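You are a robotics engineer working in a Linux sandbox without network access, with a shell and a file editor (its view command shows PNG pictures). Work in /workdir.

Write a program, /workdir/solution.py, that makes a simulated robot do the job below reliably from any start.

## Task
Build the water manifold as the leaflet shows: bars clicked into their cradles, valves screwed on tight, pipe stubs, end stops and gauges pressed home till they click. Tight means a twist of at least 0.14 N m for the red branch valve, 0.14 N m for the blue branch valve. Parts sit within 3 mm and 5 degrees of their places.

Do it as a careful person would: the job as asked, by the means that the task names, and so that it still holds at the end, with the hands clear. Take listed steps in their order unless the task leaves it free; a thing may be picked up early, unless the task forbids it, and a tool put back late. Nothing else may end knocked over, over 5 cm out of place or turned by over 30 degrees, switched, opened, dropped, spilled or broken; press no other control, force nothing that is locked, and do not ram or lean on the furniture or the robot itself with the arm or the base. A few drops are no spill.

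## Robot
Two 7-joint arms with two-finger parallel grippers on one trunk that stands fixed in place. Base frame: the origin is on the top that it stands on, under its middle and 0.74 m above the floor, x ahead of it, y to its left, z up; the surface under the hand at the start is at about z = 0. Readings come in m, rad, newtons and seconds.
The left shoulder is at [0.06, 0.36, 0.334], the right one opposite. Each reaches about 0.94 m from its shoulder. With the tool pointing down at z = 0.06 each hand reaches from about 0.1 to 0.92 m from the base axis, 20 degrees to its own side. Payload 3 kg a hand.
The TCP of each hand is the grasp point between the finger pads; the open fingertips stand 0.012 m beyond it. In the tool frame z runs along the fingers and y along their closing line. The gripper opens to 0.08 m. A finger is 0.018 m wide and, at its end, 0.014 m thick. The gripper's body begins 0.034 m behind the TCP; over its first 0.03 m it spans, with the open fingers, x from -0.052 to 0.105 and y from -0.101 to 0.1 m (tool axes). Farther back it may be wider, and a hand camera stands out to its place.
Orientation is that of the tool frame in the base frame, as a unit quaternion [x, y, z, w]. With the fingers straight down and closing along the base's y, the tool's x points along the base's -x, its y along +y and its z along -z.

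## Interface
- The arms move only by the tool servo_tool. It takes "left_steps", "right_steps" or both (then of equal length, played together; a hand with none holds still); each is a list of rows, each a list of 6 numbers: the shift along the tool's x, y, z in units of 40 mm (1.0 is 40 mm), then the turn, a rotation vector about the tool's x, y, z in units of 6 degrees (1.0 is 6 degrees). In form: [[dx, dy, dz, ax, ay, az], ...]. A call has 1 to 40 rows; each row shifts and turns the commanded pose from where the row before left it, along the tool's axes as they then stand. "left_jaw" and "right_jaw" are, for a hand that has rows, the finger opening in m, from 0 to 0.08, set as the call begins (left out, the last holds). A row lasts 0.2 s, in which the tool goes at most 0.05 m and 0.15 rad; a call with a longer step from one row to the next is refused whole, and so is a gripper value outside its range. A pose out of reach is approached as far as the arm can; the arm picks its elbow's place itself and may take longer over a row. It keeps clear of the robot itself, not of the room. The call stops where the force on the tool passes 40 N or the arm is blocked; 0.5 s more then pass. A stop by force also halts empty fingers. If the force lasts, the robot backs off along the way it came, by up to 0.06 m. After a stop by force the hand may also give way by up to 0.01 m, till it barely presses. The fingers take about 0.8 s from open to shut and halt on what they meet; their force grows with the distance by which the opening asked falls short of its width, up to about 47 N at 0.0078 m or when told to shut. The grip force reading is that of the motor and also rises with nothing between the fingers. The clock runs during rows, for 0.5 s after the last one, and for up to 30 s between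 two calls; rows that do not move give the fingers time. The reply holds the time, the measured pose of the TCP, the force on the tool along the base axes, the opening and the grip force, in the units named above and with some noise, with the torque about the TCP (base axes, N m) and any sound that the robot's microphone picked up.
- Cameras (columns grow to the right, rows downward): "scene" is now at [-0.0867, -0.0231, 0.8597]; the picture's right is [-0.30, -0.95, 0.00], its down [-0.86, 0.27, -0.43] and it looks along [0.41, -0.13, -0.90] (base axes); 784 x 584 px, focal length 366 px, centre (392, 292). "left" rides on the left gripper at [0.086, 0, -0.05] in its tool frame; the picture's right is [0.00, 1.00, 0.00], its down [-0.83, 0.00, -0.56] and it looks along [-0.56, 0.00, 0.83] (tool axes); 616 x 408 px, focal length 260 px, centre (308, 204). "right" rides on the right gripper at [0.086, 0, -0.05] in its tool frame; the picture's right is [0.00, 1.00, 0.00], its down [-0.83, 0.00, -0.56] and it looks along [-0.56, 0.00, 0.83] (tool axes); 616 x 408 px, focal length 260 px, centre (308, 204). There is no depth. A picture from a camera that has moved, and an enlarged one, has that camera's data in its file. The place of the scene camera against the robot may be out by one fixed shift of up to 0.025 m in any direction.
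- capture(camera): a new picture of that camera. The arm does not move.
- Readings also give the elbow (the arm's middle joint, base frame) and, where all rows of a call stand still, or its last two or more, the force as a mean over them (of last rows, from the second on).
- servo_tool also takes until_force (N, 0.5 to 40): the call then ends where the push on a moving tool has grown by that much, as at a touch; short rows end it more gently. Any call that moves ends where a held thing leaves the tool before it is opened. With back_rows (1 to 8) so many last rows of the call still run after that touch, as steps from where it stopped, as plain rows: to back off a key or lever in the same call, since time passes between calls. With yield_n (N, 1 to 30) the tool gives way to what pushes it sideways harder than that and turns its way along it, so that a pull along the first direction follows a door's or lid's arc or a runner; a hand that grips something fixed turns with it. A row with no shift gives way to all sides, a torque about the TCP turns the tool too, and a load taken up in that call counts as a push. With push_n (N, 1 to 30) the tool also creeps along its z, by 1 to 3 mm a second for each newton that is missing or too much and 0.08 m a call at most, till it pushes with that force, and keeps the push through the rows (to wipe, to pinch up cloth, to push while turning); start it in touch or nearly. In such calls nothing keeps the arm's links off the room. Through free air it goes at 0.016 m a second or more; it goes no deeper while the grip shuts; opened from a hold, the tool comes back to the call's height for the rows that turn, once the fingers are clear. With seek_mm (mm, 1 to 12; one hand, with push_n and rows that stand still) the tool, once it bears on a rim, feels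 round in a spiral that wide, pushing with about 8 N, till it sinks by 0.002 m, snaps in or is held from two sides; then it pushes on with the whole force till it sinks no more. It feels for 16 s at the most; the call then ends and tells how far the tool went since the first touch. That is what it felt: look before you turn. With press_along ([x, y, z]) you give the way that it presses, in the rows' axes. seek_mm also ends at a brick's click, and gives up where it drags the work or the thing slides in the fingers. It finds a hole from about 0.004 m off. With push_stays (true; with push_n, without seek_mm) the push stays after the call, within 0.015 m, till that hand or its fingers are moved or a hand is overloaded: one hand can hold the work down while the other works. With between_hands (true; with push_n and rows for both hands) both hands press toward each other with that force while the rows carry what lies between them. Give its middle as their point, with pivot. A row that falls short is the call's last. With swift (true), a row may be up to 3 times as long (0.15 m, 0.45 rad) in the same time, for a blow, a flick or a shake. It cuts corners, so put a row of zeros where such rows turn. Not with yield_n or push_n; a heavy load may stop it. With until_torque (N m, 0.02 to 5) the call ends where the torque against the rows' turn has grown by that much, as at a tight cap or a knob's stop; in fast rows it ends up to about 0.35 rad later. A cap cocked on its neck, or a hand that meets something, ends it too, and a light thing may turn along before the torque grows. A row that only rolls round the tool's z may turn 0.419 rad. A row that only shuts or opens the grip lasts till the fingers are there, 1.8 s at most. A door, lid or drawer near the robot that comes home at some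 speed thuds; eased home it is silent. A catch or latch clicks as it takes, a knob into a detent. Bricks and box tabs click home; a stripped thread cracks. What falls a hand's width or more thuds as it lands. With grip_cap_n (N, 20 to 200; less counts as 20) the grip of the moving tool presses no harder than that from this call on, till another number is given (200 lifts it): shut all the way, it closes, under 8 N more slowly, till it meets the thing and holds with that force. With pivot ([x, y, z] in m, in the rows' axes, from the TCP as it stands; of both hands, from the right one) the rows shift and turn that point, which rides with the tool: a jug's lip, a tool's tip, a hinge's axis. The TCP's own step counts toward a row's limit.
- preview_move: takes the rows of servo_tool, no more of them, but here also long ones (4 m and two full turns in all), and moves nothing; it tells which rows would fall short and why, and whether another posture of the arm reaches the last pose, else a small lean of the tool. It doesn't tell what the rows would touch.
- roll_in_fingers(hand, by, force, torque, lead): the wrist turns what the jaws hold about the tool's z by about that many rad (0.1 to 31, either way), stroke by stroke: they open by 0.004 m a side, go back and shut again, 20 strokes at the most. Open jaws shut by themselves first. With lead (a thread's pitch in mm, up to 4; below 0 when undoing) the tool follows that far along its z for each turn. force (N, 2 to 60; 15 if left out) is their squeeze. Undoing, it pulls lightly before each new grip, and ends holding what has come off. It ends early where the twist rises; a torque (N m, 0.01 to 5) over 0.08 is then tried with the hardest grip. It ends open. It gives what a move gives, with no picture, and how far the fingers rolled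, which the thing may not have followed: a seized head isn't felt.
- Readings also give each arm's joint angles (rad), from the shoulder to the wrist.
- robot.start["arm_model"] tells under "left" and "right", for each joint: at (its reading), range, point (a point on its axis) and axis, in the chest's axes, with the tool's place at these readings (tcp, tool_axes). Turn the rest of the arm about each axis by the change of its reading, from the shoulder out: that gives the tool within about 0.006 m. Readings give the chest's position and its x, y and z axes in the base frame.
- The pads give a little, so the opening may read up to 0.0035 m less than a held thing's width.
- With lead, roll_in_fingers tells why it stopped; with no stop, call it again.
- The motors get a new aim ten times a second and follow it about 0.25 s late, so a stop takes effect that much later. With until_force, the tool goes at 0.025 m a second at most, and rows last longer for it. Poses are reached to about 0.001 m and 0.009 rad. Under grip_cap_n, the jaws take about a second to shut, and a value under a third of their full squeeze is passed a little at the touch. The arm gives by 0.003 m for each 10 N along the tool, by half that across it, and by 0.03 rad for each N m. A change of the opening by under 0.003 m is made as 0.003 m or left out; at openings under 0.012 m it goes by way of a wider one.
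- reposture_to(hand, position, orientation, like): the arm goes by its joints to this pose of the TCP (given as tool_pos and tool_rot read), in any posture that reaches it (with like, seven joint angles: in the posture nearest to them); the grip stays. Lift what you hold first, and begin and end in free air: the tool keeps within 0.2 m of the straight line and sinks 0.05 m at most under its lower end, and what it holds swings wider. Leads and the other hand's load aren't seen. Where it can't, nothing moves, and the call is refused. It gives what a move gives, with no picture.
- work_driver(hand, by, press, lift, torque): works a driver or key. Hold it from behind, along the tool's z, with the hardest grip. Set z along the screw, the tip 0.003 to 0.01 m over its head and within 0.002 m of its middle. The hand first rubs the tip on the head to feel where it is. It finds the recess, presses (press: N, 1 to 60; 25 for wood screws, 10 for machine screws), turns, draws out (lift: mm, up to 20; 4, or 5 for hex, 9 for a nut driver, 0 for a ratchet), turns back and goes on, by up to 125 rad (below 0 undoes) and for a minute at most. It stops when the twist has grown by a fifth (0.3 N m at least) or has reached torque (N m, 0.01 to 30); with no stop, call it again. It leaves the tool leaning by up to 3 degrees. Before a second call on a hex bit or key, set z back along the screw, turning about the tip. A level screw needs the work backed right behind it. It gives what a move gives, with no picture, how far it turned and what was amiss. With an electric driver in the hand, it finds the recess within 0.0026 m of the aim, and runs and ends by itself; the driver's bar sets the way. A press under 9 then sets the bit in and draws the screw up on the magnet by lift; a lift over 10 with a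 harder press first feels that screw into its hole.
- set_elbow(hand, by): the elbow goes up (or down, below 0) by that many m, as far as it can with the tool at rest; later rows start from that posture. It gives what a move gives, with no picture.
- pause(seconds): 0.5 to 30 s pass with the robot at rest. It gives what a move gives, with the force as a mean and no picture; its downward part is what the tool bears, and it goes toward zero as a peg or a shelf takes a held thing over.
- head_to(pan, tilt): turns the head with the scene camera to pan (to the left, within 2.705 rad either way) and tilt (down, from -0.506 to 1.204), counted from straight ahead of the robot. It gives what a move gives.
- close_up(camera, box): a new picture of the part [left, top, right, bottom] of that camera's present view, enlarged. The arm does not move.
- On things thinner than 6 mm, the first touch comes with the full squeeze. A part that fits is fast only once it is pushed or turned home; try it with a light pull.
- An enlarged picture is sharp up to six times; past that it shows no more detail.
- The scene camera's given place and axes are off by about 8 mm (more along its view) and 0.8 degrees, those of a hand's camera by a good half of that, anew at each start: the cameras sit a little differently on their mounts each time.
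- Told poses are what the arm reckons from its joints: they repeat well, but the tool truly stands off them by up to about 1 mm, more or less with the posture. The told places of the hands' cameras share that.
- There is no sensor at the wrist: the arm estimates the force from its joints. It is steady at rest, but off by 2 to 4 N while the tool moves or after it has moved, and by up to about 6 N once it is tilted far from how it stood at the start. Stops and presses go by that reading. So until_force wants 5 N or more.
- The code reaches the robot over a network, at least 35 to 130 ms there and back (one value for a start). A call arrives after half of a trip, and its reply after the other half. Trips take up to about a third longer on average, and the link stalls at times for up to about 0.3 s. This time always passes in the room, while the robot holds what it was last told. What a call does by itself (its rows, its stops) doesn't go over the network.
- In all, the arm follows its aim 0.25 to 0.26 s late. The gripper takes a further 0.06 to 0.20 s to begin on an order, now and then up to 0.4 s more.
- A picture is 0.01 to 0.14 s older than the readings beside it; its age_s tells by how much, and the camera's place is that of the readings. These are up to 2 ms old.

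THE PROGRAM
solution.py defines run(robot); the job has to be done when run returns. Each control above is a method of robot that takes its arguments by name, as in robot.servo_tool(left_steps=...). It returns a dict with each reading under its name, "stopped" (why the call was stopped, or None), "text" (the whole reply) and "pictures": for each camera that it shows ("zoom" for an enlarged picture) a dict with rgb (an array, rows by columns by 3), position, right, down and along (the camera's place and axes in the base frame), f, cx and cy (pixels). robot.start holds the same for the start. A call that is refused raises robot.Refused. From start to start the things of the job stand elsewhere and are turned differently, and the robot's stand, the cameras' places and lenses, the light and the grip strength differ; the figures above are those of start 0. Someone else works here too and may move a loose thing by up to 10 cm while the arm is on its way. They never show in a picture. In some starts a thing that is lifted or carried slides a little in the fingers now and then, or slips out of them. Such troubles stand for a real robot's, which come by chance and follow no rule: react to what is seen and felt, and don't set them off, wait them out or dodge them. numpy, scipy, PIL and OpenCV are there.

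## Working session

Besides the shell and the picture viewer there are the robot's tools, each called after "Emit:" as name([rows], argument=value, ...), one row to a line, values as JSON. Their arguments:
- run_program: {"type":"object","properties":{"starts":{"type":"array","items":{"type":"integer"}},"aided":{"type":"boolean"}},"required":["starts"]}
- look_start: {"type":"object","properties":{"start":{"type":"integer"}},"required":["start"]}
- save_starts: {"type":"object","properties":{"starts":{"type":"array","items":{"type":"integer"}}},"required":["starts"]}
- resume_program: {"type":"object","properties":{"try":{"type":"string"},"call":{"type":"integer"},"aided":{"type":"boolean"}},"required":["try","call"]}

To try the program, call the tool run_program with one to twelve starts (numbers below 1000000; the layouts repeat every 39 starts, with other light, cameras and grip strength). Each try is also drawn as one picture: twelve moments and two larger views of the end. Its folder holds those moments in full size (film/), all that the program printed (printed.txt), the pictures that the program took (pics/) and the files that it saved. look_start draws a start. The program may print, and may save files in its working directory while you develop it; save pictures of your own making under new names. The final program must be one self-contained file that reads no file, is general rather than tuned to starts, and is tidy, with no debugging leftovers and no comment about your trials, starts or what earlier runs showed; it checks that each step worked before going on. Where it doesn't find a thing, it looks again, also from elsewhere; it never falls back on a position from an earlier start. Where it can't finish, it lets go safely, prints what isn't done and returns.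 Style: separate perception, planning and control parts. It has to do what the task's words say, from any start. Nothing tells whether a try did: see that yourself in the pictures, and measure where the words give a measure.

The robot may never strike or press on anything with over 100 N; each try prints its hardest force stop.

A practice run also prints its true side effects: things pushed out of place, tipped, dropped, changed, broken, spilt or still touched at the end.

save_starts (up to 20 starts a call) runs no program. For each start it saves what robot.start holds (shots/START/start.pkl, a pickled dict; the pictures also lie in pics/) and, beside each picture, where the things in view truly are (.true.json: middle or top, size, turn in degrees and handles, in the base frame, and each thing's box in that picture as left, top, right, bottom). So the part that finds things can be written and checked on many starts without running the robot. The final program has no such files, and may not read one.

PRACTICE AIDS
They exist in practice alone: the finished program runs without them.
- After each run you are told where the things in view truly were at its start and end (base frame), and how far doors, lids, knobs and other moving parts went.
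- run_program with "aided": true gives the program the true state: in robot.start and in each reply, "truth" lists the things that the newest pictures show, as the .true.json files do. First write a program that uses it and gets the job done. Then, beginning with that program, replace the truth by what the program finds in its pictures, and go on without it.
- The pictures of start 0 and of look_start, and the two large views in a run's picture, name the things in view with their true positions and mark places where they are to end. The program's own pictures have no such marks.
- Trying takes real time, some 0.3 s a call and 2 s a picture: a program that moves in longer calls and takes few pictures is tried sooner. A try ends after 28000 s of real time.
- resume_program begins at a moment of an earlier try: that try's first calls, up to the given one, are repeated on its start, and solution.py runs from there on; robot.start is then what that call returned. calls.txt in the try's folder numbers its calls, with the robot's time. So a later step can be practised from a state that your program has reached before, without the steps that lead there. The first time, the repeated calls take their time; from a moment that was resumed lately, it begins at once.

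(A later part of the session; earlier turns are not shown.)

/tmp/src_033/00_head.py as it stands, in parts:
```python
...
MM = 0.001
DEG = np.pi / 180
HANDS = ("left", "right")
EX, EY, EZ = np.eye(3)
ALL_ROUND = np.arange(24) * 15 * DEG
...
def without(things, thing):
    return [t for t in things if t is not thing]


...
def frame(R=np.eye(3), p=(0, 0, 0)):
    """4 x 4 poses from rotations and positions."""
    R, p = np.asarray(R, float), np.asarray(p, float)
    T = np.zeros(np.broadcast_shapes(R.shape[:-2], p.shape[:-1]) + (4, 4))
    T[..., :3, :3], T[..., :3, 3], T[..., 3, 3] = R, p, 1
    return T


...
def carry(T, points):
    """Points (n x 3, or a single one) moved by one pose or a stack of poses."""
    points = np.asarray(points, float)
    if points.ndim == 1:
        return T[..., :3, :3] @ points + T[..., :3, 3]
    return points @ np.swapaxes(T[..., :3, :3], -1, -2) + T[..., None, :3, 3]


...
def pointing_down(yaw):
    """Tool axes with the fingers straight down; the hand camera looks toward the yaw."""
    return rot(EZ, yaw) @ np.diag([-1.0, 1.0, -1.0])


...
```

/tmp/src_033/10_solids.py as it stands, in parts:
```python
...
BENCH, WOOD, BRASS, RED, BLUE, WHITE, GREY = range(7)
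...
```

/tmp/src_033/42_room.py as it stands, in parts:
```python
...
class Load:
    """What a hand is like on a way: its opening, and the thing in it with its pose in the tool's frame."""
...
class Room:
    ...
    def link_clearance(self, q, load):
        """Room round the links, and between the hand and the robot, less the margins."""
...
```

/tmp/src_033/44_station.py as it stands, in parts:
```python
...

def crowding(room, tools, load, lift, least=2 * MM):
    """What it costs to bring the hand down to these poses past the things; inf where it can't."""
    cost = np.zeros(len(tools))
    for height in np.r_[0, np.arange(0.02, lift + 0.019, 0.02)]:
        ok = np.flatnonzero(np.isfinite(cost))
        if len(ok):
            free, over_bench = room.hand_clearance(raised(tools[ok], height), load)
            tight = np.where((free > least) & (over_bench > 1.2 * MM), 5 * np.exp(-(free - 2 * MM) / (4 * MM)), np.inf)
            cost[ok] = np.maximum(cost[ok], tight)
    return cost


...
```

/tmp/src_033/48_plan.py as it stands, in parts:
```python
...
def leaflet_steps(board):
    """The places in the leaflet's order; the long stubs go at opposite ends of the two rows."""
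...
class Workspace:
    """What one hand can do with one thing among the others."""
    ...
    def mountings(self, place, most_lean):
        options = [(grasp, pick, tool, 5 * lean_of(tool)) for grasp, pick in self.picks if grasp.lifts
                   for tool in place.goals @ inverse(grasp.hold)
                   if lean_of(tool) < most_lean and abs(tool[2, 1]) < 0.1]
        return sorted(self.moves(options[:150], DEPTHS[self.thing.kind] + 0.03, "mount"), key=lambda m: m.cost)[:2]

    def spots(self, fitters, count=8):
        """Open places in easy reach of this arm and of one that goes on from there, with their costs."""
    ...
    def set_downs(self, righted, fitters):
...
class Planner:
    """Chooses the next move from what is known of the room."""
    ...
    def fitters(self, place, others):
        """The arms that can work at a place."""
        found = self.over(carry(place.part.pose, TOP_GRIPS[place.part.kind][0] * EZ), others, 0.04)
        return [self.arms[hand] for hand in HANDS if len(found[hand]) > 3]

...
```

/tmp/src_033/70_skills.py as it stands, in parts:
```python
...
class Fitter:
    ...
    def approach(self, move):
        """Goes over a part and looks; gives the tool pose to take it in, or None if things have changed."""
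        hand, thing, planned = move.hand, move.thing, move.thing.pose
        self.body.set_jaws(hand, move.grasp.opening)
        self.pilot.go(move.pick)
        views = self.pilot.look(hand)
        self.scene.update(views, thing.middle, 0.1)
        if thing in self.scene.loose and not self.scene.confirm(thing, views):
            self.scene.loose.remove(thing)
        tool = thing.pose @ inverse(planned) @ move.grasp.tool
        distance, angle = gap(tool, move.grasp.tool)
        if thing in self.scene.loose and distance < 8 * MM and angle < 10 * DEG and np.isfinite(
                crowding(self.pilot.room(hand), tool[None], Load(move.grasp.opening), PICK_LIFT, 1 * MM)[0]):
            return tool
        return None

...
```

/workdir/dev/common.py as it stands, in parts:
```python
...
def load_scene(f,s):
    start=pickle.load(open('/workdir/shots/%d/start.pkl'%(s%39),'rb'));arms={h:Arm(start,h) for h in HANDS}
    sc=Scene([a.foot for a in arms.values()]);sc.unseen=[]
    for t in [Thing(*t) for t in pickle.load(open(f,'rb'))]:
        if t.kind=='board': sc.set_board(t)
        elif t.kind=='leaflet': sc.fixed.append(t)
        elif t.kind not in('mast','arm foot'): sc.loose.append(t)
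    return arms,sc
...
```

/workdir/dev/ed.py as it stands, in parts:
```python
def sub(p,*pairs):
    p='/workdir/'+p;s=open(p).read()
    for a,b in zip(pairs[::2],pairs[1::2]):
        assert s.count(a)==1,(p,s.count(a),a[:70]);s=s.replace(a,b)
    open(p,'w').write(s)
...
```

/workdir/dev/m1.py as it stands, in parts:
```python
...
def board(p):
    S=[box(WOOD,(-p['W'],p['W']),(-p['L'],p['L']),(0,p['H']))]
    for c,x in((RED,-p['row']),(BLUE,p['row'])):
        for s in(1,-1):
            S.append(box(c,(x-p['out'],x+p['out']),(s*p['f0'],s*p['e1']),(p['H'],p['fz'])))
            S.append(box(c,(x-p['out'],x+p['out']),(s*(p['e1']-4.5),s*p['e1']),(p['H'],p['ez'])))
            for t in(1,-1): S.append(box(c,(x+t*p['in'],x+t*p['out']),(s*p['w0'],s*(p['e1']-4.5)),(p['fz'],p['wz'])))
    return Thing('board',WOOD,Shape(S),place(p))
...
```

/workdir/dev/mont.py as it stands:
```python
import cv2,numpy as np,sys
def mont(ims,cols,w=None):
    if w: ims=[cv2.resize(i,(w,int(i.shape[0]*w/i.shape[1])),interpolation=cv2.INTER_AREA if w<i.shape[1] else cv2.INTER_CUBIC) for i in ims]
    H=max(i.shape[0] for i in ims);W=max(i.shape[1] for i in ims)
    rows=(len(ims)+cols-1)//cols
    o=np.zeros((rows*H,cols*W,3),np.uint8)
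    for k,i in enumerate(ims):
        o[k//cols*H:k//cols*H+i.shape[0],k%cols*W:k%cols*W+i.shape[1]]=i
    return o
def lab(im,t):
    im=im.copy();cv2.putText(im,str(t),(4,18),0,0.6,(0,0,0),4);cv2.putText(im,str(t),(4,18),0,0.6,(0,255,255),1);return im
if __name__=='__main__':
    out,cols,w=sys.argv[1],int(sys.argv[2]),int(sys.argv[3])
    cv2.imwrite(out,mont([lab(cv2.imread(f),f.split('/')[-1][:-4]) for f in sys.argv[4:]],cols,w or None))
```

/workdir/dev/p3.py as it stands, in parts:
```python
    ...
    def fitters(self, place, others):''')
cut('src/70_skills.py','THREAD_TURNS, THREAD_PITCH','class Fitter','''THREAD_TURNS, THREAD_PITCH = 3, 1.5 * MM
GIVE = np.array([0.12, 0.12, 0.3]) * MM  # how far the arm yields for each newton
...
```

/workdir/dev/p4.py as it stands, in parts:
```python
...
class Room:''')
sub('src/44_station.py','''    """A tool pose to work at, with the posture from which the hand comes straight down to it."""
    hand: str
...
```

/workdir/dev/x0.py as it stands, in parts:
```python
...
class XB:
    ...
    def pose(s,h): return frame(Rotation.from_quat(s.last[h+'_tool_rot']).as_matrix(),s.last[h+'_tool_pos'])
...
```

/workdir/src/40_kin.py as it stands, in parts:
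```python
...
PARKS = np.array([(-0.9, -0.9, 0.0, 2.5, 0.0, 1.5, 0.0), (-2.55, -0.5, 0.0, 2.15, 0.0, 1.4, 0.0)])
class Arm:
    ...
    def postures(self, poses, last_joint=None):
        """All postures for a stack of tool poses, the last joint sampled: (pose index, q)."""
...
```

```bash
cd /workdir && grep -h -A1 "POP " runs/032_start*/log.txt | cut -c1-330 | grep -v "^--" | head -50; grep -l "pop" runs/03[0-3]_start*/log.txt
```

```text
 997.9 #760 POP along False [(0.0, -0.3), (0.0, -0.4), (0.1, 2.5), (0.1, 2.5), (0.1, 2.5), (0.1, 5.0), (0.1, 5.0), (0.1, 5.0), (0.2, 7.7), (0.2, 7.7), (0.2, 12.3), (0.2, 12.3), (0.2, 12.3), (0.2, 12.2), (0.3, 15.2)] after return 0 after release 0
 997.9 #760   turning ('left', [-45.0, 260.0], np.float64(2.0))
1044.1 #797 POP across False [(0.1, 3.7), (0.1, 3.8), (0.1, 3.7), (0.1, 3.7), (0.1, 6.1), (0.1, 6.1), (0.1, 6.0), (0.1, 8.2), (0.1, 8.3), (0.1, 8.3), (0.1, 8.3), (0.2, 10.8), (0.2, 10.7), (0.2, 10.7), (0.2, 10.6)] after return 0 after release 0
1044.1 #797   turning ('left', [-45.0, 260.0], np.float64(2.0))
1091.2 #834 POP -across False [(-0.0, 1.9), (-0.0, 2.2), (-0.0, 2.2), (-0.0, 2.2), (0.1, 4.7), (0.1, 4.9), (0.1, 4.9), (0.1, 4.9), (0.1, 7.3), (0.1, 7.3), (0.1, 7.2), (0.1, 9.8), (0.1, 9.8), (0.1, 9.8), (0.1, 9.8)] after return 0 after release 0
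1091.2 #834   turning ('left', [-45.0, 260.0], np.float64(2.0))
1136.0 #869 POP up False [(0.0, 0.0), (0.0, 2.8), (0.0, 5.9), (0.0, 6.3), (0.0, 9.1), (0.0, 9.5), (0.0, 12.4), (0.0, 15.4), (0.0, 15.8), (0.0, 18.6), (0.0, 19.0), (0.0, 21.3), (0.2, 23.2)] after return 0 after release 0
1136.0 #869   turning ('left', [-55.0, 250.0], np.float64(2.0))
1283.4 #900 POP along False [(0.0, -0.0), (0.0, -0.2), (0.1, 4.3), (0.1, 4.3), (0.1, 4.3), (0.1, 7.0), (0.1, 7.1), (0.1, 7.0), (0.1, 6.9), (0.2, 11.3), (0.2, 11.2), (0.2, 11.2), (0.2, 13.8), (0.2, 13.7), (0.2, 13.6)] after return 0 after release 0
1283.4 #900   turning ('left', [-225.0, 80.0], np.float64(2.1))
1333.6 #938 POP across False [(0.0, -0.2), (-0.0, 1.8), (0.1, 2.3), (0.1, 2.4), (0.1, 4.6), (0.1, 4.6), (0.1, 4.6), (0.1, 4.6), (0.1, 6.8), (0.1, 7.3), (0.1, 7.3), (0.2, 9.5), (0.2, 9.4), (0.2, 9.4), (0.2, 12.1)] after return 0 after release 0
1333.6 #938   turning ('left', [-225.0, 80.0], np.float64(2.1))
1383.8 #976 POP -across False [(0.0, -0.3), (0.1, 2.1), (0.1, 2.1), (0.1, 2.1), (0.1, 4.9), (0.1, 4.9), (0.1, 4.9), (0.1, 4.9), (0.1, 7.2), (0.1, 7.2), (0.1, 7.3), (0.2, 10.0), (0.2, 10.0), (0.2, 10.0), (0.2, 12.3)] after return 0 after release 0
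1383.8 #976   turning ('left', [-225.0, 80.0], np.float64(2.1))
1433.2 #1013 POP up False [(0.0, 0.6), (0.0, 3.4), (0.0, 3.9), (0.0, 6.6), (0.0, 9.3), (0.0, 10.2), (0.0, 12.9), (0.0, 13.4), (0.0, 16.1), (0.0, 16.5), (0.1, 19.3), (0.1, 21.8), (0.1, 21.7), (0.2, 23.9)] after return 0 after release 0
1433.2 #1013   turning ('left', [-45.0, 260.0], np.float64(2.0))
1150.7 #877 POP along False [(0.0, -0.5), (0.0, -0.5), (0.0, -0.4), (0.1, 4.4), (0.1, 4.5), (0.1, 4.6), (0.2, 7.2), (0.2, 7.4), (0.2, 7.4), (0.2, 12.5), (0.2, 12.4), (0.3, 12.4), (0.3, 12.4), (0.3, 15.3), (0.3, 15.3)] after return 0 after release 0
1150.7 #877   turning ('left', [-45.0, 260.0], np.float64(2.0))
1196.9 #914 POP across False [(0.0, 2.1), (0.0, 2.1), (0.0, 2.1), (0.0, 3.0), (0.0, 5.1), (0.0, 5.0), (0.0, 5.0), (0.1, 7.4), (0.1, 7.4), (0.1, 7.4), (0.1, 9.5), (0.1, 9.5), (0.1, 9.5), (0.1, 11.1), (0.1, 11.1)] after return 0 after release 0
1196.9 #914   turning ('left', [-45.0, 260.0], np.float64(2.0))
1243.3 #951 POP -across False [(-0.0, 3.4), (0.1, 4.1), (0.1, 4.1), (0.1, 6.3), (0.1, 6.2), (0.1, 6.2), (0.1, 8.4), (0.1, 8.3), (0.1, 8.5), (0.1, 10.7), (0.1, 10.7), (0.1, 10.7), (0.2, 12.8), (0.2, 12.8), (0.2, 12.7)] after return 0 after release 0
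1243.3 #951   turning ('left', [-45.0, 260.0], np.float64(2.0))
1290.2 #988 POP up False [(0.0, -0.1), (0.1, 2.4), (0.1, 2.9), (0.1, 5.6), (0.1, 8.5), (0.1, 9.0), (0.1, 11.7), (0.1, 12.2), (0.1, 14.8), (0.1, 17.4), (0.2, 18.1), (0.2, 20.2), (0.3, 20.0), (0.5, 21.9), (0.6, 21.6)] after return 0 after release 0
1290.2 #988   turning ('left', [-45.0, 260.0], np.float64(2.0))
1408.2 #976 POP along False [(0.0, -1.2), (0.0, -0.5), (0.0, -0.3), (0.1, 2.6), (0.0, 2.6), (0.1, 7.2), (0.1, 7.1), (0.1, 7.1), (0.1, 7.1), (0.2, 9.9), (0.2, 9.8), (0.2, 9.8), (0.2, 12.5), (0.2, 12.4), (0.1, 16.8)] after return 0 after release 0
1408.2 #976   turning ('left', [-220.0, 90.0], np.float64(2.1))
1457.4 #1013 POP across False [(0.0, -0.3), (0.0, -0.2), (0.1, 2.6), (0.1, 2.6), (0.1, 2.6), (0.1, 4.9), (0.2, 4.8), (0.2, 4.8), (0.2, 7.0), (0.2, 7.0), (0.2, 7.2), (0.2, 9.4), (0.2, 9.4), (0.2, 9.4), (0.5, 9.3)] after return 0 after release 0
1457.4 #1013   turning ('left', [-225.0, 80.0], np.float64(2.0))
1506.6 #1050 POP -across False [(0.1, 1.4), (0.1, 1.5), (0.1, 1.5), (0.1, 3.8), (0.1, 3.8), (0.1, 4.2), (0.1, 6.5), (0.1, 6.5), (0.1, 6.4), (0.1, 8.6), (0.1, 8.5), (0.1, 8.4), (0.1, 10.8), (0.1, 10.8), (0.1, 10.8)] after return 0 after release 0
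1506.6 #1050   turning ('left', [-225.0, 80.0], np.float64(2.1))
1555.0 #1086 POP up False [(0.1, -0.4), (0.1, 2.3), (0.1, 2.7), (0.1, 5.5), (0.1, 8.6), (0.1, 9.1), (0.1, 11.8), (0.1, 12.2), (0.1, 14.3), (0.1, 18.0), (0.1, 18.4), (0.1, 20.7), (0.1, 20.8), (0.5, 22.6)] after return 0 after release 0
1555.0 #1086   turning ('left', [-45.0, 260.0], np.float64(2.0))
1334.9 #958 POP along False [(0.1, 5.1), (0.1, 5.1), (0.0, 5.2), (0.1, 8.4), (0.1, 8.4), (0.1, 8.4), (0.1, 11.4), (0.1, 13.4), (0.2, 16.1), (0.2, 16.1), (0.2, 16.1), (0.2, 18.9), (0.2, 18.8), (0.2, 18.7), (0.2, 22.5)] after return 0 after release 0
1334.9 #958   turning ('right', [-90.0, 220.0], np.float64(2.0))
1381.8 #995 POP across False [(0.0, 0.3), (0.0, 0.1), (0.0, 0.1), (0.0, 0.1), (0.1, 2.5), (0.1, 2.7), (0.1, 2.7), (0.1, 2.6), (0.1, 4.8), (0.1, 4.8), (0.1, 4.8), (0.1, 7.1), (0.1, 7.1), (0.1, 7.0), (0.1, 7.0)] after return 0 after release 0
1381.8 #995   turning ('right', [-90.0, 220.0], np.float64(2.0))
1428.3 #1032 POP -across False [(0.1, 1.9), (0.1, 2.0), (0.1, 1.9), (0.1, 1.9), (0.1, 4.3), (0.1, 4.3), (0.1, 4.2), (0.1, 4.2), (0.1, 6.4), (0.1, 6.4), (0.1, 6.4), (0.2, 8.7), (0.2, 8.7), (0.2, 8.6), (0.2, 8.6)] after return 0 after release 0
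1428.3 #1032   turning ('right', [-90.0, 220.0], np.float64(2.0))
1475.3 #1069 POP up False [(0.0, -0.7), (0.0, 1.8), (0.0, 4.7), (0.0, 5.3), (0.1, 8.0), (0.1, 8.4), (0.1, 11.1), (0.1, 13.8), (0.1, 14.6), (0.1, 17.1), (0.1, 17.6), (0.1, 19.8), (0.2, 21.4), (0.2, 21.6), (0.7, 23.2)] after return 0 after release 0
1475.3 #1069   turning ('right', [-90.0, 220.0], np.float64(2.0))
1164.3 #907 POP along False [(0.1, 2.8), (0.1, 2.7), (0.1, 5.6), (0.1, 5.6), (0.1, 5.6), (0.2, 8.4), (0.2, 9.9), (0.2, 12.8), (0.2, 12.8), (0.3, 15.7), (0.3, 15.7), (0.3, 15.7), (0.4, 18.7), (0.4, 18.6), (1.0, 18.6)] after return 0 after release 0
1164.3 #907   turning ('left', [-45.0, 260.0], np.float64(2.0))
1210.3 #944 POP across False [(0.0, -0.0), (0.0, 0.1), (0.4, 2.5), (0.4, 2.8), (0.4, 2.9), (0.4, 2.9), (0.4, 5.1), (0.4, 5.2), (0.4, 5.1), (0.5, 7.4), (0.5, 7.4), (0.5, 7.3), (0.5, 7.3), (0.5, 9.7), (0.5, 9.6)] after return 0 after release 0
1210.3 #944   turning ('left', [-45.0, 260.0], np.float64(2.0))
1256.6 #981 POP -across False [(0.0, -0.7), (0.1, 1.5), (0.1, 1.5), (0.1, 1.6), (0.1, 1.6), (0.1, 4.0), (0.1, 4.1), (0.1, 4.1), (0.1, 6.5), (0.1, 6.4), (0.1, 6.4), (0.1, 6.4), (0.2, 8.9), (0.2, 8.8), (0.2, 8.9)] after return 0 after release 0
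1256.6 #981   turning ('left', [-45.0, 260.0], np.float64(2.0))
1303.4 #1018 POP up False [(0.0, -0.3), (0.0, 1.2), (0.0, 5.1), (0.0, 5.9), (0.0, 8.0), (0.0, 8.1), (0.0, 11.9), (0.0, 14.4), (0.0, 14.5), (0.0, 16.8), (0.0, 16.8), (0.1, 19.0), (0.1, 21.2), (0.1, 21.2), (1.5, 20.6)] after return 0 after release 0
1303.4 #1018   turning ('left', [-55.0, 250.0], np.float64(2.0))
1202.2 #887 POP along True [(0.0, -0.4), (0.1, 2.9), (0.1, 5.5), (0.1, 5.5), (0.1, 8.1), (0.1, 8.1), (0.2, 13.1), (0.2, 13.1), (0.2, 13.1), (0.3, 15.7), (2.0, 8.7)] after return -1 after release -1
1202.2 #887 PRESS_HOME blue valve
runs/030_start0/log.txt
runs/030_start1/log.txt
runs/030_start12/log.txt
runs/030_start19/log.txt
runs/030_start2/log.txt
runs/030_start26/log.txt
runs/030_start3/log.txt
runs/030_start6/log.txt
runs/030_start9/log.txt
runs/032_start21/log.txt
runs/032_start4/log.txt
runs/032_start7/log.txt
runs/033_start1/log.txt
runs/033_start13/log.txt
runs/033_start21/log.txt
runs/033_start6/log.txt
```

```bash
cd /workdir && cat dev/cl.py; grep -n -B6 -A6 "pop" runs/033_start21/log.txt | cut -c1-220 | head -70
```

```text
import sys,pickle,numpy as np
from scipy.spatial.transform import Rotation as R
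f=open('/workdir/runs/%s_start%s/calls.pkl'%(sys.argv[1],sys.argv[2]),'rb');a,b=map(int,sys.argv[3:5])
while 1:
    try: n,name,k,r=pickle.load(f)
    except Exception: break
    if a<=n<=b:
        h=k.get('hand') or ('left' if 'left_steps' in k else 'right' if 'right_steps' in k else None)
        if h is None: continue
        Rm=R.from_quat(r[h+'_tool_rot']).as_matrix();rows=np.array(k.get(h+'_steps',[[0]*6]));mv=Rm@rows[:,:3].sum(0)*40
        o={x.split('_')[-1] if 'jaw' in x else x:round(y,3) for x,y in k.items() if isinstance(y,(int,float))}
        print(n,'%.1f'%r['t'],name[:3],'mv',mv.round(1),'rz %.0f'%(rows[:,5].sum()*6),o or '','->',(np.array(r[h+'_tool_pos'])*1e3).round(1),'F',np.round(r.get(h+'_mean force',r[h+'_force']),0),'M',np.round(r[h+'_moment'],2),'w%.1f'%(r[h+'_gripper_width']*1e3),r.get('heard') or '','STOP' if r['stopped'] else '')
21- 211.6 #159   aim part-nominal [-0.0, 0.4, 0.0] tool [268.1, 249.5, 38.3]
22- 226.6 #169     servo e tool passed its limit at 40 N (the readings are from after the stop) heard None pos [269.0, 249.8, 39.6] F [-2.7, 0.5, -4.3] w 0.028
23- 227.8 #169   on: aside 0.0 side 1.0 above 1.3 F [0.7, -1.6, 35.5]
24- 232.8 #173     servo e tool passed its limit at 40 N (the readings are from after the stop) heard None pos [268.9, 249.6, 39.4] F [-1.4, 1.5, -5.1] w 0.028
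25- 237.1 #176     servo None heard snap pos [268.5, 250.0, 38.0] F [-6.8, -0.9, 25.8] w 0.028
26- 238.7 #176   press True F [-1.0, 0.0, 13.0] zero [-0.0, 1.0, -5.0]
27: 240.1 #178     servo None heard pop pos [268.6, 249.9, 39.0] F [1.3, 1.6, -3.6] w 0.028
28- 244.4 #181     servo e tool passed its limit at 40 N (the readings are from after the stop) heard None pos [268.9, 249.9, 39.2] F [-1.0, 1.1, -4.6] w 0.028
29- 245.7 #181   release at home+ [0.8, 0.4, 0.9] [-0.1, 0.0, -0.2]
30- 248.8 #183 PRESS_HOME red bar 1 2
31- 288.5 #208     servo None heard snap pos [268.0, 249.8, 72.5] F [-3.6, -2.7, 23.9] w 0.0
32- 289.9 #208   press True F [-3.0, -5.0, 23.0] zero [-0.0, 2.0, 0.0]
33- 291.7 #209 PLAN blue valve 6s left carry blue valve [142.4, 165.7, 14.0] w 24.5 lean [39.0, 51.0] to [174.1, 800.0, 60.4] cost 8.9
--
45- 391.6 #274   press True F [-6.0, 5.0, 12.0] zero [1.0, 0.0, -0.0]
46- 393.0 #275   release at home+ [-0.7, 0.2, 6.8] [0.1, 0.2, 0.1]
47- 395.8 #277 SCREW blue valve [362.7, 169.6, 48.0]
48- 395.8 #277   turning ('left', [-260.0, 45.0], np.float64(2.1))
49- 403.6 #287   valve 0.55 [0.3, -0.1, 6.6] [0.0, 0.0, 1.8]
50- 405.0 #289     servo stopped in row 3 (left hand): touch heard None pos [362.3, 169.4, 110.2] F [1.3, 0.5, 2.3] w 0.0371
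51: 409.2 #291     servo None heard pop pos [362.5, 170.4, 110.2] F [1.4, 0.8, -0.6] w 0.0237
52- 521.0 #372   screwed True 3.17
53- 521.0 #372 PRESS_HOME blue valve 1 2
54- 548.8 #391   press False F [-3.0, 0.0, 35.0] zero [0.0, 0.0, 1.0]
55- 548.8 #392     servo e tool passed its limit at 43 N (the readings are from after the stop) heard None pos [362.1, 169.5, 119.3] F [-4.8, 1.5, 5.9] w 0.0003
56- 551.6 #393 PRESS_HOME blue valve 1 2
57- 577.2 #411   press False F [-4.0, 1.0, 37.0] zero [-0.0, 1.0, 1.0]
```

```bash
cd /workdir && cat dev/ed.py && python3 - <<'EOF'
import sys;sys.path.insert(0,'dev')
from ed import *
sub('src/44_station.py','least=2 * MM','least=1.4 * MM')
sub('src/70_skills.py','PICK_LIFT, 1 * MM)[0]','PICK_LIFT, 0.7 * MM)[0]')
EOF
grep -n "PLAN red long\|SETBACK\|UNCONF\|update new\|LOOK" runs/033_start21/log.txt | sed -n 1,200p | awk -F: '$1>150' | cut -c1-260 | head -40
```

```text
def sub(p,*pairs):
    p='/workdir/'+p;s=open(p).read()
    for a,b in zip(pairs[::2],pairs[1::2]):
        assert s.count(a)==1,(p,s.count(a),a[:70]);s=s.replace(a,b)
    open(p,'w').write(s)
def cut(p,start,end,new):
    p='/workdir/'+p;s=open(p).read();assert s.count(start)==1,(s.count(start),start);i=s.index(start);j=s.index(end,i+1) if end else len(s)
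    open(p,'w').write(s[:i]+new+s[j:])
212:2045.4 #1447   update new [('red short stub', [313.6, 38.2, 8.0], np.float64(0.0))] gone [('gauge', [214.3, -43.3, 20.0]), ('red short stub', [299.3, 22.4, 35.0])]
216:2063.2 #1456 SETBACK right the fingers missed the red short stub w 0.029
217:2064.6 #1457 LOOK_OVER [319.6, 41.2, 14.5]
218:2082.8 #1471   update new [] gone [('red short stub', [315.7, 37.0, 8.0])]
219:2090.3 #1483   update new [('red short stub', [299.6, 22.5, 35.0], np.float64(1.0))] gone []
242:2223.2 #1576 PLAN red long stub 34s left carry red long stub [410.6, 627.3, 55.0] w 16.0 lean [0.0, 0.0] to [218.9, 781.8, 90.0] cost 2.6
249:2304.2 #1601 SETBACK left something is where the red long stub was to go w 0.0
250:2305.6 #1602 LOOK_OVER [221.9, 786.3, 112.9]
251:2318.6 #1621   update new [('red long stub', [218.7, 780.8, 50.0], np.float64(1.0)), ('red short stub', [214.1, 768.9, 35.0], np.float64(1.0)), ('red short stub', [213.6, 793.3, 35.0], np.float64(1.0))] gone []
252:2318.6 #1621 PLAN red long stub 37s left carry red long stub [218.7, 780.8, 50.0] w 16.0 lean [0.0, 0.0] to [338.9, 761.8, 90.0] cost 2.8
253:2353.7 #1626   update new [] gone [('red short stub', [218.4, 781.0, 35.0])]
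257:2374.6 #1643 PLAN red long stub 33s left carry red long stub [339.3, 761.9, 50.0] w 16.0 lean [0.0, 0.0] to [338.9, 761.8, 90.0] cost 2.5
258:2407.1 #1647   update new [('red long stub', [349.8, 791.5, 8.0], np.float64(0.0)), ('end stop', [166.2, 918.6, 12.4], np.float64(0.0))] gone [('red long stub', [339.0, 761.9, 50.0])]
260:2407.1 #1647 PLAN red long stub 0s left mount red long stub [349.8, 791.5, 8.0] w 16.0 lean [31.0, 59.0] to [274.7, 336.1, 176.0] cost 8.9
261:2414.4 #1651   update new [] gone [('red long stub', [347.5, 786.8, 8.0])]
263:2414.4 #1651 LOOK_OVER [347.5, 786.8, 8.0]
264:2421.7 #1658   update new [('red short stub', [337.3, 757.7, 35.0], np.float64(1.0))] gone [('red short stub', [213.6, 793.3, 35.0]), ('end stop', [166.2, 918.6, 12.4])]
265:2429.9 #1670   update new [('red long stub', [338.3, 760.5, 50.0], np.float64(1.0))] gone [('red short stub', [338.2, 759.8, 35.0])]
266:2429.9 #1670 PLAN red long stub 30s left carry red long stub [338.3, 760.5, 50.0] w 16.0 lean [0.0, 0.0] to [218.9, 781.8, 90.0] cost 2.2
267:2465.1 #1675   update new [('red long stub', [350.5, 791.4, 8.0], np.float64(0.0))] gone [('red long stub', [338.8, 761.4, 50.0])]
269:2465.1 #1675 PLAN red long stub 0s left mount red long stub [350.5, 791.4, 8.0] w 16.0 lean [31.0, 59.0] to [274.7, 336.1, 176.0] cost 11.9
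270:2472.4 #1679   update new [] gone [('red long stub', [348.8, 787.8, 8.0])]
272:2472.4 #1679 LOOK_OVER [348.8, 787.8, 8.0]
273:2480.0 #1686   update new [('red long stub', [338.2, 760.6, 50.0], np.float64(1.0))] gone []
274:2480.0 #1686 PLAN red long stub 27s left carry red long stub [338.2, 760.6, 50.0] w 16.0 lean [0.0, 0.0] to [218.9, 781.8, 90.0] cost 2.2
275:2512.7 #1691   update new [('red long stub', [350.0, 792.0, 8.0], np.float64(0.0)), ('end stop', [167.4, 913.7, 12.4], np.float64(0.0))] gone [('red long stub', [338.8, 761.7, 50.0])]
277:2512.7 #1691 PLAN red long stub 0s left mount red long stub [350.0, 792.0, 8.0] w 16.0 lean [45.0, 45.0] to [277.0, 327.3, 136.0] cost 14.3
278:2516.9 #1695   update new [('red long stub', [338.4, 761.1, 50.0], np.float64(1.0))] gone [('red long stub', [349.5, 789.7, 8.0])]
280:2516.9 #1695 PLAN red long stub 27s left carry red long stub [338.4, 761.1, 50.0] w 16.0 lean [0.0, 0.0] to [258.9, 761.8, 90.0] cost 2.3
281:2547.8 #1699   update new [('red long stub', [350.3, 791.2, 8.0], np.float64(0.0))] gone [('red long stub', [338.8, 761.8, 50.0])]
283:2547.8 #1699 PLAN red long stub 1s left mount red long stub [350.3, 791.2, 8.0] w 16.0 lean [45.0, 45.0] to [277.0, 327.3, 136.0] cost 14.2
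284:2552.0 #1703   update new [('red long stub', [338.7, 761.2, 50.0], np.float64(1.0))] gone [('red long stub', [350.3, 790.4, 8.0])]
286:2552.0 #1703 PLAN red long stub 29s left carry red long stub [338.7, 761.2, 50.0] w 16.0 lean [0.0, 0.0] to [258.9, 761.8, 90.0] cost 2.3
287:2584.5 #1707   update new [('red long stub', [348.2, 793.5, 8.0], np.float64(0.0))] gone [('red long stub', [338.6, 761.4, 50.0])]
289:2584.5 #1707 PLAN red long stub 0s left mount red long stub [348.2, 793.5, 8.0] w 16.0 lean [45.0, 45.0] to [277.0, 327.3, 136.0] cost 14.7
290:2588.7 #1711   update new [('red long stub', [338.5, 761.3, 50.0], np.float64(1.0))] gone [('red long stub', [347.9, 790.3, 8.0])]
292:2588.7 #1711 PLAN red long stub 32s left carry red long stub [338.5, 761.3, 50.0] w 16.0 lean [0.0, 0.0] to [258.9, 761.8, 90.0] cost 2.3
293:2623.0 #1716   update new [('red long stub', [350.3, 791.4, 8.0], np.float64(0.0))] gone [('red long stub', [339.0, 761.6, 50.0])]
295:2623.0 #1716 PLAN red long stub 0s left mount red long stub [350.3, 791.4, 8.0] w 16.0 lean [45.0, 45.0] to [277.0, 327.3, 136.0] cost 14.2
296:2627.3 #1720   update new [('red long stub', [338.7, 761.1, 50.0], np.float64(1.0))] gone [('red long stub', [349.1, 790.0, 8.0])]
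```

```bash
cd /workdir && sed -n 236,251p runs/033_start21/log.txt | cut -c1-260; cat > dev/t_stub.py <<'EOF'
from common import *
arms,sc=load_scene('runs/033_start21/scene.pkl',21)
print(sc.board.pose[:3,3],[(str(t),t.middle) for t in sc.loose if 'stub' in t.kind or t.kind=='rack'])
places=leaflet_steps(sc.board)
place=[p for p in places if p.part.kind=='long stub' and p.part.colour==RED][0]
for p in places[:places.index(place)]:
    sc.mounted.append(p.part);sc.loose.remove([t for t in sc.loose if (t.kind,t.colour)==(p.part.kind,p.part.colour)][0])
post={h:PARKS[0] for h in HANDS};P=Planner(arms,sc,post.get)
thing=[t for t in sc.loose if t.kind=='long stub' and t.colour==RED][0];others=without(sc.things,thing)
print(place.part.pose[:3,3],[a.hand for a in P.fitters(place,others)])
for h in HANDS:
    W=Workspace(P,h,thing,others);print(h,len(W.picks),[(round(m.cost,1)) for m in W.mountings(place,63*DEG)])
    f=P.fitters(place,others)
    print([(s[0].round(2).tolist(),round(s[1],1)) for s in W.spots(f)])
    print([(m.target[:3,3].round(2).tolist(),round(m.cost,1)) for m in W.set_downs(False,f)])
tools=frame(pointing_down(ALL_ROUND),carry(place.part.pose,.09*EZ))
for h in HANDS:
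    room=P.room(h,others);print(h,crowding(room,tools,Load(.029),.05).round(1));i,q=arms[h].postures(tools);print(len(q),np.unique(i),room.link_clearance(q,Load(.029)).max() if len(q) else None)
EOF
timeout 500 python3 dev/t_stub.py
```

```text
2184.9 #1551   hold 0.89 [-1.0, 0.1, 0.3] [-0.0, 1.1, -0.0]
2184.9 #1551   aim part-nominal [-0.2, 1.1, 0.0] tool [362.7, 169.2, 177.7]
2204.2 #1563   on: aside 0.0 side 1.0 above -0.0 F [-0.0, -0.3, 5.4]
2214.0 #1571     servo None heard snap pos [362.7, 170.8, 176.3] F [-1.0, 0.7, 24.8] w 0.0154
2215.4 #1571   press True F [-1.0, -0.0, 23.0] zero [-0.0, 1.0, 2.0]
2220.0 #1574   release at home+ [-0.4, 1.0, -1.5] [0.2, -0.3, -0.1]
2223.2 #1576 PLAN red long stub 34s left carry red long stub [410.6, 627.3, 55.0] w 16.0 lean [0.0, 0.0] to [218.9, 781.8, 90.0] cost 2.6
2268.6 #1586   approach ([0.0, 0.4, 0.0], [0.0, 0.0, -0.1])
2277.6 #1591   took w 0.0157 46.5
2281.1 #1596   hold 1.00 [0.1, 0.3, -0.5] [-0.1, 0.0, -0.0]
2283.4 #1598     servo stopped in row 2 (left hand): the held thing left the tool heard None pos [218.7, 780.9, 122.1] F [0.3, 0.4, 1.4] w 0.0
2285.5 #1600     servo stopped in row 2 (left hand): touch heard None pos [219.2, 781.5, 112.6] F [-1.0, -0.6, 1.4] w 0.0
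2304.2 #1601   SEEK left 23.7 [2.9, 4.8, 23.7]
2304.2 #1601 SETBACK left something is where the red long stub was to go w 0.0
2305.6 #1602 LOOK_OVER [221.9, 786.3, 112.9]
2318.6 #1621   update new [('red long stub', [218.7, 780.8, 50.0], np.float64(1.0)), ('red short stub', [214.1, 768.9, 35.0], np.float64(1.0)), ('red short stub', [213.6, 793.3, 35.0], np.float64(1.0))] gone []
[0.315 0.25  0.   ] [('rack', array([0.392, 0.57 , 0.012])), ('rack', array([ 0.413, -0.012,  0.012])), ('red short stub', array([0.373, 0.513, 0.04 ])), ('red short stub', array([0.392, 0.57 , 0.04 ])), ('red long stub', array([0.411, 0.627, 0.055])), ('blue long stub', array([ 0.413, -0.072,  0.055])), ('blue short stub', array([ 0.413, -0.012,  0.04 ])), ('blue short stub', array([0.414, 0.048, 0.04 ]))]
[0.268 0.33  0.086] []
left 144 []
[([0.22, 0.77, 0.0], np.float64(0.3)), ([0.32, 0.79, 0.0], np.float64(0.6)), ([0.28, 0.69, 0.0], np.float64(0.8)), ([0.22, -0.07, 0.0], np.float64(0.9)), ([0.18, 0.67, 0.0], np.float64(0.9)), ([0.42, 0.79, 0.0], np.float64(1.2)), ([0.18, -0.17, 0.0], np.float64(1.5)), ([0.24, 0.59, 0.0], np.float64(1.8))]
[([0.22, 0.77, 0.0], np.float64(2.4)), ([0.22, 0.77, 0.0], np.float64(2.4)), ([0.22, 0.77, 0.0], np.float64(2.4))]
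right 0 []
[([0.54, -0.33, 0.0], np.float64(1.1)), ([0.54, -0.23, 0.0], np.float64(1.2)), ([0.26, -0.03, 0.0], np.float64(1.3)), ([0.56, -0.13, 0.0], np.float64(1.7)), ([0.44, -0.33, 0.0], np.float64(1.8)), ([0.64, -0.33, 0.0], np.float64(1.9)), ([0.64, -0.23, 0.0], np.float64(2.0)), ([0.18, 0.03, 0.0], np.float64(2.2))]
[]
left [4.9 1.5 0.  0.1 1.3 1.8 1.6 0.4 0.1 0.  0.  0.  0.  0.  0.  0.1 1.3 1.8 1.6 0.4 0.1 0.1 1.6 5.1]
0 [] None
right [4.9 1.4 0.  0.1 1.3 1.8 1.6 0.3 0.  0.  0.  0.  0.  0.  0.  0.1 1.3 1.8 1.6 0.3 0.  0.1 1.6 5.1]
365 [ 0  1  2  3  4  5  6  7  8  9 10 11 12 13 14 15 16 17 18 19 20 21 22 23] 0.020745979776594523
```

```bash
cd /workdir && cat src/40_kin.py
```

```text
# ======================================================================================
# Planning: the arms
# ======================================================================================

def angle_about(axis, u, v):
    """The turn about the axis that brings u to v."""
    dot = (u * v).sum(-1) - (u @ axis) * (v @ axis)
    return np.arctan2(np.cross(u, v) @ axis, dot)


def two_turns(a, b, u, v, side):
    """Angles with rot(a) rot(b) u = v for crossing axes, and whether they exist."""
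    c = a @ b
    alpha = (c * (u @ b) - v @ a) / (c * c - 1)
    beta = (c * (v @ a) - u @ b) / (c * c - 1)
    rest = ((u * u).sum(-1) - alpha ** 2 - beta ** 2 - 2 * alpha * beta * c) / (1 - c * c)
    gamma = side * np.sqrt(np.maximum(rest, 0))
    z = alpha[..., None] * a + beta[..., None] * b + gamma[..., None] * np.cross(a, b)
    return angle_about(a, z, v), angle_about(b, u, z), rest > 0


# Balls that cover the right arm standing straight up: link, place from the shoulder, radius (mm).
# The left arm is its mirror image.
ARM_BALLS = np.array([
    (0, 0, -75, 0, 60), (0, 0, -30, 0, 60), (0, 0, -30, -60, 58), (0, 0, 0, -120, 58),
    (1, 0, 30, 0, 60), (1, 0, 75, 0, 60), (1, 0, 30, 60, 58), (1, 0, 0, 120, 58), (1, 0, 0, 170, 58),
    (2, 0, 0, 220, 60), (2, 35, 25, 272, 60), (2, 82, 60, 316, 56), (2, 82, 20, 316, 56),
    (3, 82, -20, 316, 56), (3, 82, -60, 316, 56), (3, 35, -25, 360, 60), (3, 0, 0, 385, 62), (3, 0, 0, 430, 60),
    (4, 0, 0, 475, 60), (4, 0, 45, 520, 52), (4, 0, 80, 570, 40), (4, 0, 90, 615, 40), (4, 0, 90, 655, 42),
    (4, 0, 85, 700, 54), (4, 0, 45, 700, 54),
    (5, 0, -8, 700, 56), (5, 45, 0, 705, 56), (5, 88, 0, 735, 52), (5, 88, 0, 690, 50)])
# Balls in the tool's frame: the last link, then the hand, which only the other arm takes for balls.
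WRIST_BALLS = np.array([(0, 0, -160, 48), (0, 0, -130, 48), (0, -68, -126, 27), (0, 72, -118, 14)])
HAND_BALLS = np.array([(0, y, -70, 50) for y in (-70, 0, 70)] + [(85, 0, -70, 32), (0, 35, -10, 32), (0, -35, -10, 32)])
UPRIGHT = np.array([0, 0, 0, 0, 0, np.pi, 0])
# Postures that are out of the other arm's way; in each, the shoulder bulges to another side.
PARKS = np.array([(-0.9, -0.9, 0.0, 2.5, 0.0, 1.5, 0.0), (-2.55, -0.5, 0.0, 2.15, 0.0, 1.4, 0.0)])


class Arm:
    """Kinematics of one arm, from the model that the robot gives."""

    def __init__(self, start, hand):
        model = start["arm_model"][hand]
        chest = frame(np.array(start["chest axes"]).T, start["chest position"])
        self.hand, self.side = hand, 1 if hand == "left" else -1
        self.rest = np.array(model["at"])
        self.low, self.high = np.array(model["range"]).T
        self.points = carry(chest, model["point"])
        self.axes = unit(np.array(model["axis"]) @ chest[:3, :3].T)
        axes = Rotation.from_matrix(np.array(model["tool_axes"]).T).as_matrix()
        self.tool = chest @ frame(axes, model["tcp"])
        self.shoulder = self.points[0]
        self.foot = self.shoulder * (1, 1, 0)
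        upright, on_tool = self.links(UPRIGHT), np.concatenate([WRIST_BALLS, HAND_BALLS]) * MM
        mirror = (1, -self.side, 1)
        self.ball_links = np.r_[ARM_BALLS[:, 0], np.full(len(on_tool), 6)]
        self.ball_radii = np.r_[ARM_BALLS[:, 4] * MM, on_tool[:, 3]]
        places = self.shoulder + ARM_BALLS[:, 1:4] * mirror * MM
        self.ball_places = np.r_[[carry(inverse(upright[link]), p) for link, p in zip(ARM_BALLS[:, 0], places)],
                                 carry(self.tool, on_tool[:, :3] * mirror)]

    def links(self, q):
        """How each of the seven links stands moved from the model's posture."""
        q = np.asarray(q, float)
        T, out = np.eye(4), []
        for i in range(7):
            T = T @ spin(self.axes[i], q[..., i] - self.rest[i], self.points[i])
            out.append(T)
        return out

    def tool_pose(self, q):
        return self.links(q)[-1] @ self.tool

    def balls(self, q):
        """Middles and radii of the balls that cover the arm."""
        middles = [carry(T, self.ball_places[self.ball_links == k]) for k, T in enumerate(self.links(q))]
        middles = np.concatenate(middles, -2)
        return np.concatenate([middles, np.broadcast_to(self.ball_radii[:, None], middles[..., :1].shape)], -1)

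    def follow(self, q, poses):
        """Postures near a stack of given ones for nearby tool poses, and whether they reach them."""
        for _ in range(4):
            links = self.links(q)
            tool = links[-1] @ self.tool
            miss = np.c_[poses[:, :3, 3] - tool[:, :3, 3],
                         0.3 * rotvec(poses[:, :3, :3] @ np.swapaxes(tool[:, :3, :3], 1, 2))]
            axes = np.stack([T[:, :3, :3] @ a for T, a in zip(links, self.axes)], 1)
            points = np.stack([carry(T, p) for T, p in zip(links, self.points)], 1)
            Jt = np.concatenate([np.cross(axes, tool[:, None, :3, 3] - points), 0.3 * axes], -1)
            free = np.clip(np.minimum(q - self.low, self.high - q) / 0.15, 0.02, 1)[..., None] * Jt
            step = (free @ np.linalg.solve(np.swapaxes(Jt, 1, 2) @ free + 1e-5 * np.eye(6), miss[..., None]))[..., 0]
            q = np.clip(q + step.clip(-0.3, 0.3), self.low, self.high)
        return q, np.linalg.norm(miss, axis=1) < 0.5 * MM

    def postures(self, poses, last_joint=None):
        """All postures for a stack of tool poses, the last joint sampled: (pose index, q)."""
        a, p = self.axes, self.points
        shoulder, wrist = p[0], p[4]
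        if last_joint is None:
            last_joint = np.linspace(self.low[6] + 0.05, self.high[6] - 0.05, 48)
        t7 = np.broadcast_to(last_joint - self.rest[6], (len(poses), np.shape(last_joint)[-1]))
        G = (poses @ inverse(self.tool))[:, None] @ spin(a[6], -t7, p[6])
        index = np.repeat(np.arange(len(poses)), t7.shape[1])
        G, t7 = G.reshape(-1, 4, 4), t7.ravel()
        u, v = wrist - p[3], shoulder - p[3]
        ru, rv = np.linalg.norm(np.cross(u, a[3])), np.linalg.norm(np.cross(v, a[3]))
        span = ((carry(G, wrist) - shoulder) ** 2).sum(-1) - ((u - v) @ a[3]) ** 2
        cosine = (ru ** 2 + rv ** 2 - span) / (2 * ru * rv)
        t4 = angle_about(a[3], u, v) - np.arccos(np.clip(cosine, -1, 1))
        t4 = self.within_range(t4, 3)
        keep = (np.abs(cosine) < 1) & (t4 + self.rest[3] < self.high[3])
        index, G, t4, t7 = index[keep], G[keep], t4[keep], t7[keep]
        seen_from_forearm = carry(spin(a[3], -t4, p[3]), shoulder) - wrist
        seen_from_hand = carry(inverse(G), shoulder) - wrist
        found = []
        for wrist_side in (1, -1):
            t5, t6, real = two_turns(a[4], a[5], seen_from_hand, seen_from_forearm, wrist_side)
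            R = G[:, :3, :3] @ rot(a[5], -t6) @ rot(a[4], -t5) @ rot(a[3], -t4)
            for shoulder_side in (1, -1):
                t1, t2, _ = two_turns(a[0], a[1], a[2], R @ a[2], shoulder_side)
                t3 = angle_about(a[2], a[3], rot(a[1], -t2) @ rot(a[0], -t1) @ R @ a[3])
                t = self.within_range(np.stack([t1, t2, t3, t4, t5, t6, t7], -1), slice(None))
                ok = real & (t + self.rest < self.high).all(-1)
                found.append((index[ok], t[ok] + self.rest))
        return np.concatenate([f[0] for f in found]), np.concatenate([f[1] for f in found])

    def within_range(self, turn, joint):
        floor = self.low[joint] - self.rest[joint]
        return (turn - floor) % (2 * np.pi) + floor

    def margin(self, q):
        return np.minimum(q - self.low, self.high - q).min(-1)

    def strain(self, q):
        """How awkward postures are: near joint ends, stretched, or with the elbow swung round."""
        room = np.minimum(q - self.low, self.high - q)
        near_ends = (np.maximum(1 - room / (0.4, 0.3, 0.4, 0.2, 0.4, 0.3, 0.5), 0) ** 2).sum(-1)
        stretched = np.maximum(1 - q[..., 3], 0) ** 2
        return 3 * near_ends + 8 * stretched + 0.35 * q[..., 2] ** 2 + 0.25 * q[..., 4] ** 2
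```

```bash
cd /workdir && sed -n 1,124p src/20_view.py | grep -n "def \|STEEP\|steep" ; sed -n '/^def agreement/,/^def [a-z_]*(/p' src/24_fit.py; grep -n "def " src/24_fit.py; cat dev/t_upd.py; grep -h "update new" runs/033_start*/log.txt | grep -c . ; grep "update new" runs/033_start{6,15,0,1,2,10,13,17,18,20,22}/log.txt | grep stub | cut -c1-250
```

```text
7:def soft(x):
11:def chroma(rgb):
18:def colour_cast(pictures):
29:def classify(rgb, cast):
54:    def __init__(self, picture, pose, cast=0.0):
63:    def eye(self):
66:    def local(self, points):
69:    def project(self, points):
73:    def rays(self, pixels):
77:    def contains(self, pixels, border=0):
80:    def mask_robot(self, fingers, balls):
93:    def shows(self, points, border=0):
99:    def steep(self, points):
100:        """Whether the camera looks down on points steeply enough to tell where they lie."""
103:    def sample(self, pixels):
109:    def trace(self, pixels, things):
def agreement(thing, views, others):
    """How well the pictures bear a thing out (-1..1), and how much of it they show (m2, share).

    Where another thing of the same colour stands behind it, a picture tells nothing.
    """
    others, points = without(others, thing), thing.points[::5]
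    score = area = shown = 0.0
    for view in views:
        pixels = view.project(np.r_[points, carry(thing.pose, thing.shape.corners)])
        in_frame = (view.contains(pixels[:len(points)]) & (view.local(points)[:, 2] > 0.01)).mean()
        if in_frame < 0.05:
            continue
        low, high = np.maximum(pixels.min(0), 0), np.minimum(pixels.max(0), view.size - 1)
        step = np.sqrt(np.prod(high - low) / 900)
        grid = np.stack(np.meshgrid(*(np.arange(a, b, step) for a, b in zip(low, high))), -1).reshape(-1, 2)
        depth, _, _, colour = view.trace(grid, [thing])
        on = TELLING[colour] > 0
        grid, depth, colour = grid[on], depth[on], colour[on]
        other_depth, _, _, other_colour = view.trace(grid, others)
        seen = view.shows(view.eye + view.rays(grid) * depth[:, None]) & (depth < other_depth)
        telling = seen & (colour != other_colour)
        if telling.any():
            weight = (TELLING[colour] * (step * depth / view.f) ** 2)[telling]
            likeness = (view.sample(grid[None, telling])[0] * LIKENESS[colour[telling]]).sum(1).clip(-1, 1)
            score, area, shown = score + weight @ likeness, area + weight.sum(), max(shown, in_frame * seen.mean())
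    return score / max(area, 1e-9), area, shown
10:def outline(view, thing, others, count=260):
41:def edge_offsets(view, points, normals, inner, reach):
55:def edge_terms(view, thing, others, reach):
69:def twist_basis(anchor):
75:def fit(thing, views, others, anchor, spread, reaches=(6 * MM, 3 * MM, 1.5 * MM, 0.8 * MM)):
98:def fit_on_bench(thing, views, others, reaches=(6 * MM, 3 * MM, 1.5 * MM)):
105:def fit_freely(thing, views, others):
110:def fit_in_hand(thing, tool, width, views, others):
131:def fit_to_fingers(pictures, opening, on_tool):
147:def fit_to_board(views, board, on_tool):
176:def agreement(thing, views, others):
"""replay local updates of traced runs; report changes of racked stubs"""
from common import *
run=sys.argv[1];tot=0;bad=0
for s in sys.argv[2:]:
    d='runs/%s_start%s'%(run,s);_,sc0=load_scene(d+'/scene.pkl',int(s))
    true=[t for t in sc0.loose if t.racked]
    true=[t for t in true if t.kind=='short stub' or not any(u.kind=='short stub' and gap(u.pose,t.pose)[0]<.01 for u in true)]
    for tag,n,specs,things,extra in dumps(d):
        if tag!='update' or not extra or not specs: continue
        pickle.dump(things,open('/tmp/sc%s.pkl'%s,'wb'));_,sc=load_scene('/tmp/sc%s.pkl'%s,int(s))
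        sc.mounted=[t for t in sc.loose if sc.on_board(t)];sc.loose=[t for t in sc.loose if t not in sc.mounted]
        if not any(within(t.middle,sc.area(*extra)) for t in true): continue
        have=[Thing(t.kind,t.colour,t.pose) for t in true if not any(m.kind in LENGTHS for m in sc.mounted)]
        if not have: continue
        sc.loose=[t for t in sc.loose if not t.racked]+have;before=list(sc.loose)
        sc.update([view_of(d,p) for p in specs],*extra);tot+=1
        new=[t for t in sc.loose if t not in before];gone=[t for t in before if t not in sc.loose]
        ch=[('+',t) for t in new if not any(str(g)==str(t) and gap(g.pose,t.pose)[0]<.01 for g in gone)]+[('-',t) for t in gone if not any(str(g)==str(t) and gap(g.pose,t.pose)[0]<.01 for g in new)]
        if ch: bad+=1;print(s,n,len(specs),[(a,str(t),(t.middle*1e3).round().tolist()) for a,t in ch],flush=True)
print(tot,bad)
99
runs/033_start6/log.txt:1855.4 #968   update new [('red short stub', [379.0, 155.4, 40.0], np.float64(1.0)), ('end stop', [551.3, 214.0, 12.4], np.float64(0.0))] gone [('red long stub', [379.0, 155.4, 55.0])]
runs/033_start15/log.txt:1709.0 #821   update new [('red long stub', [415.7, 165.2, 55.0], np.float64(1.0))] gone [('red short stub', [415.7, 165.2, 40.0])]
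runs/033_start0/log.txt:1725.0 #1269   update new [('red short stub', [388.3, 159.2, 40.0], np.float64(1.0))] gone [('red long stub', [388.3, 159.2, 55.0])]
runs/033_start1/log.txt:1781.0 #827   update new [('red short stub', [421.9, 2.6, 40.0], np.float64(1.0))] gone [('red long stub', [421.9, 2.6, 55.0])]
runs/033_start13/log.txt:2774.5 #1521   update new [] gone [('blue short stub', [361.0, -482.2, 40.0]), ('blue short stub', [349.5, -541.1, 40.0])]
runs/033_start13/log.txt:2997.2 #1661   update new [('blue short stub', [361.0, -482.2, 40.0], np.float64(1.0)), ('blue short stub', [349.5, -541.1, 40.0], np.float64(1.0))] gone []
runs/033_start17/log.txt:2358.9 #1289   update new [('red long stub', [350.2, 123.8, 55.0], np.float64(1.0))] gone [('red short stub', [350.2, 123.8, 40.0])]
```

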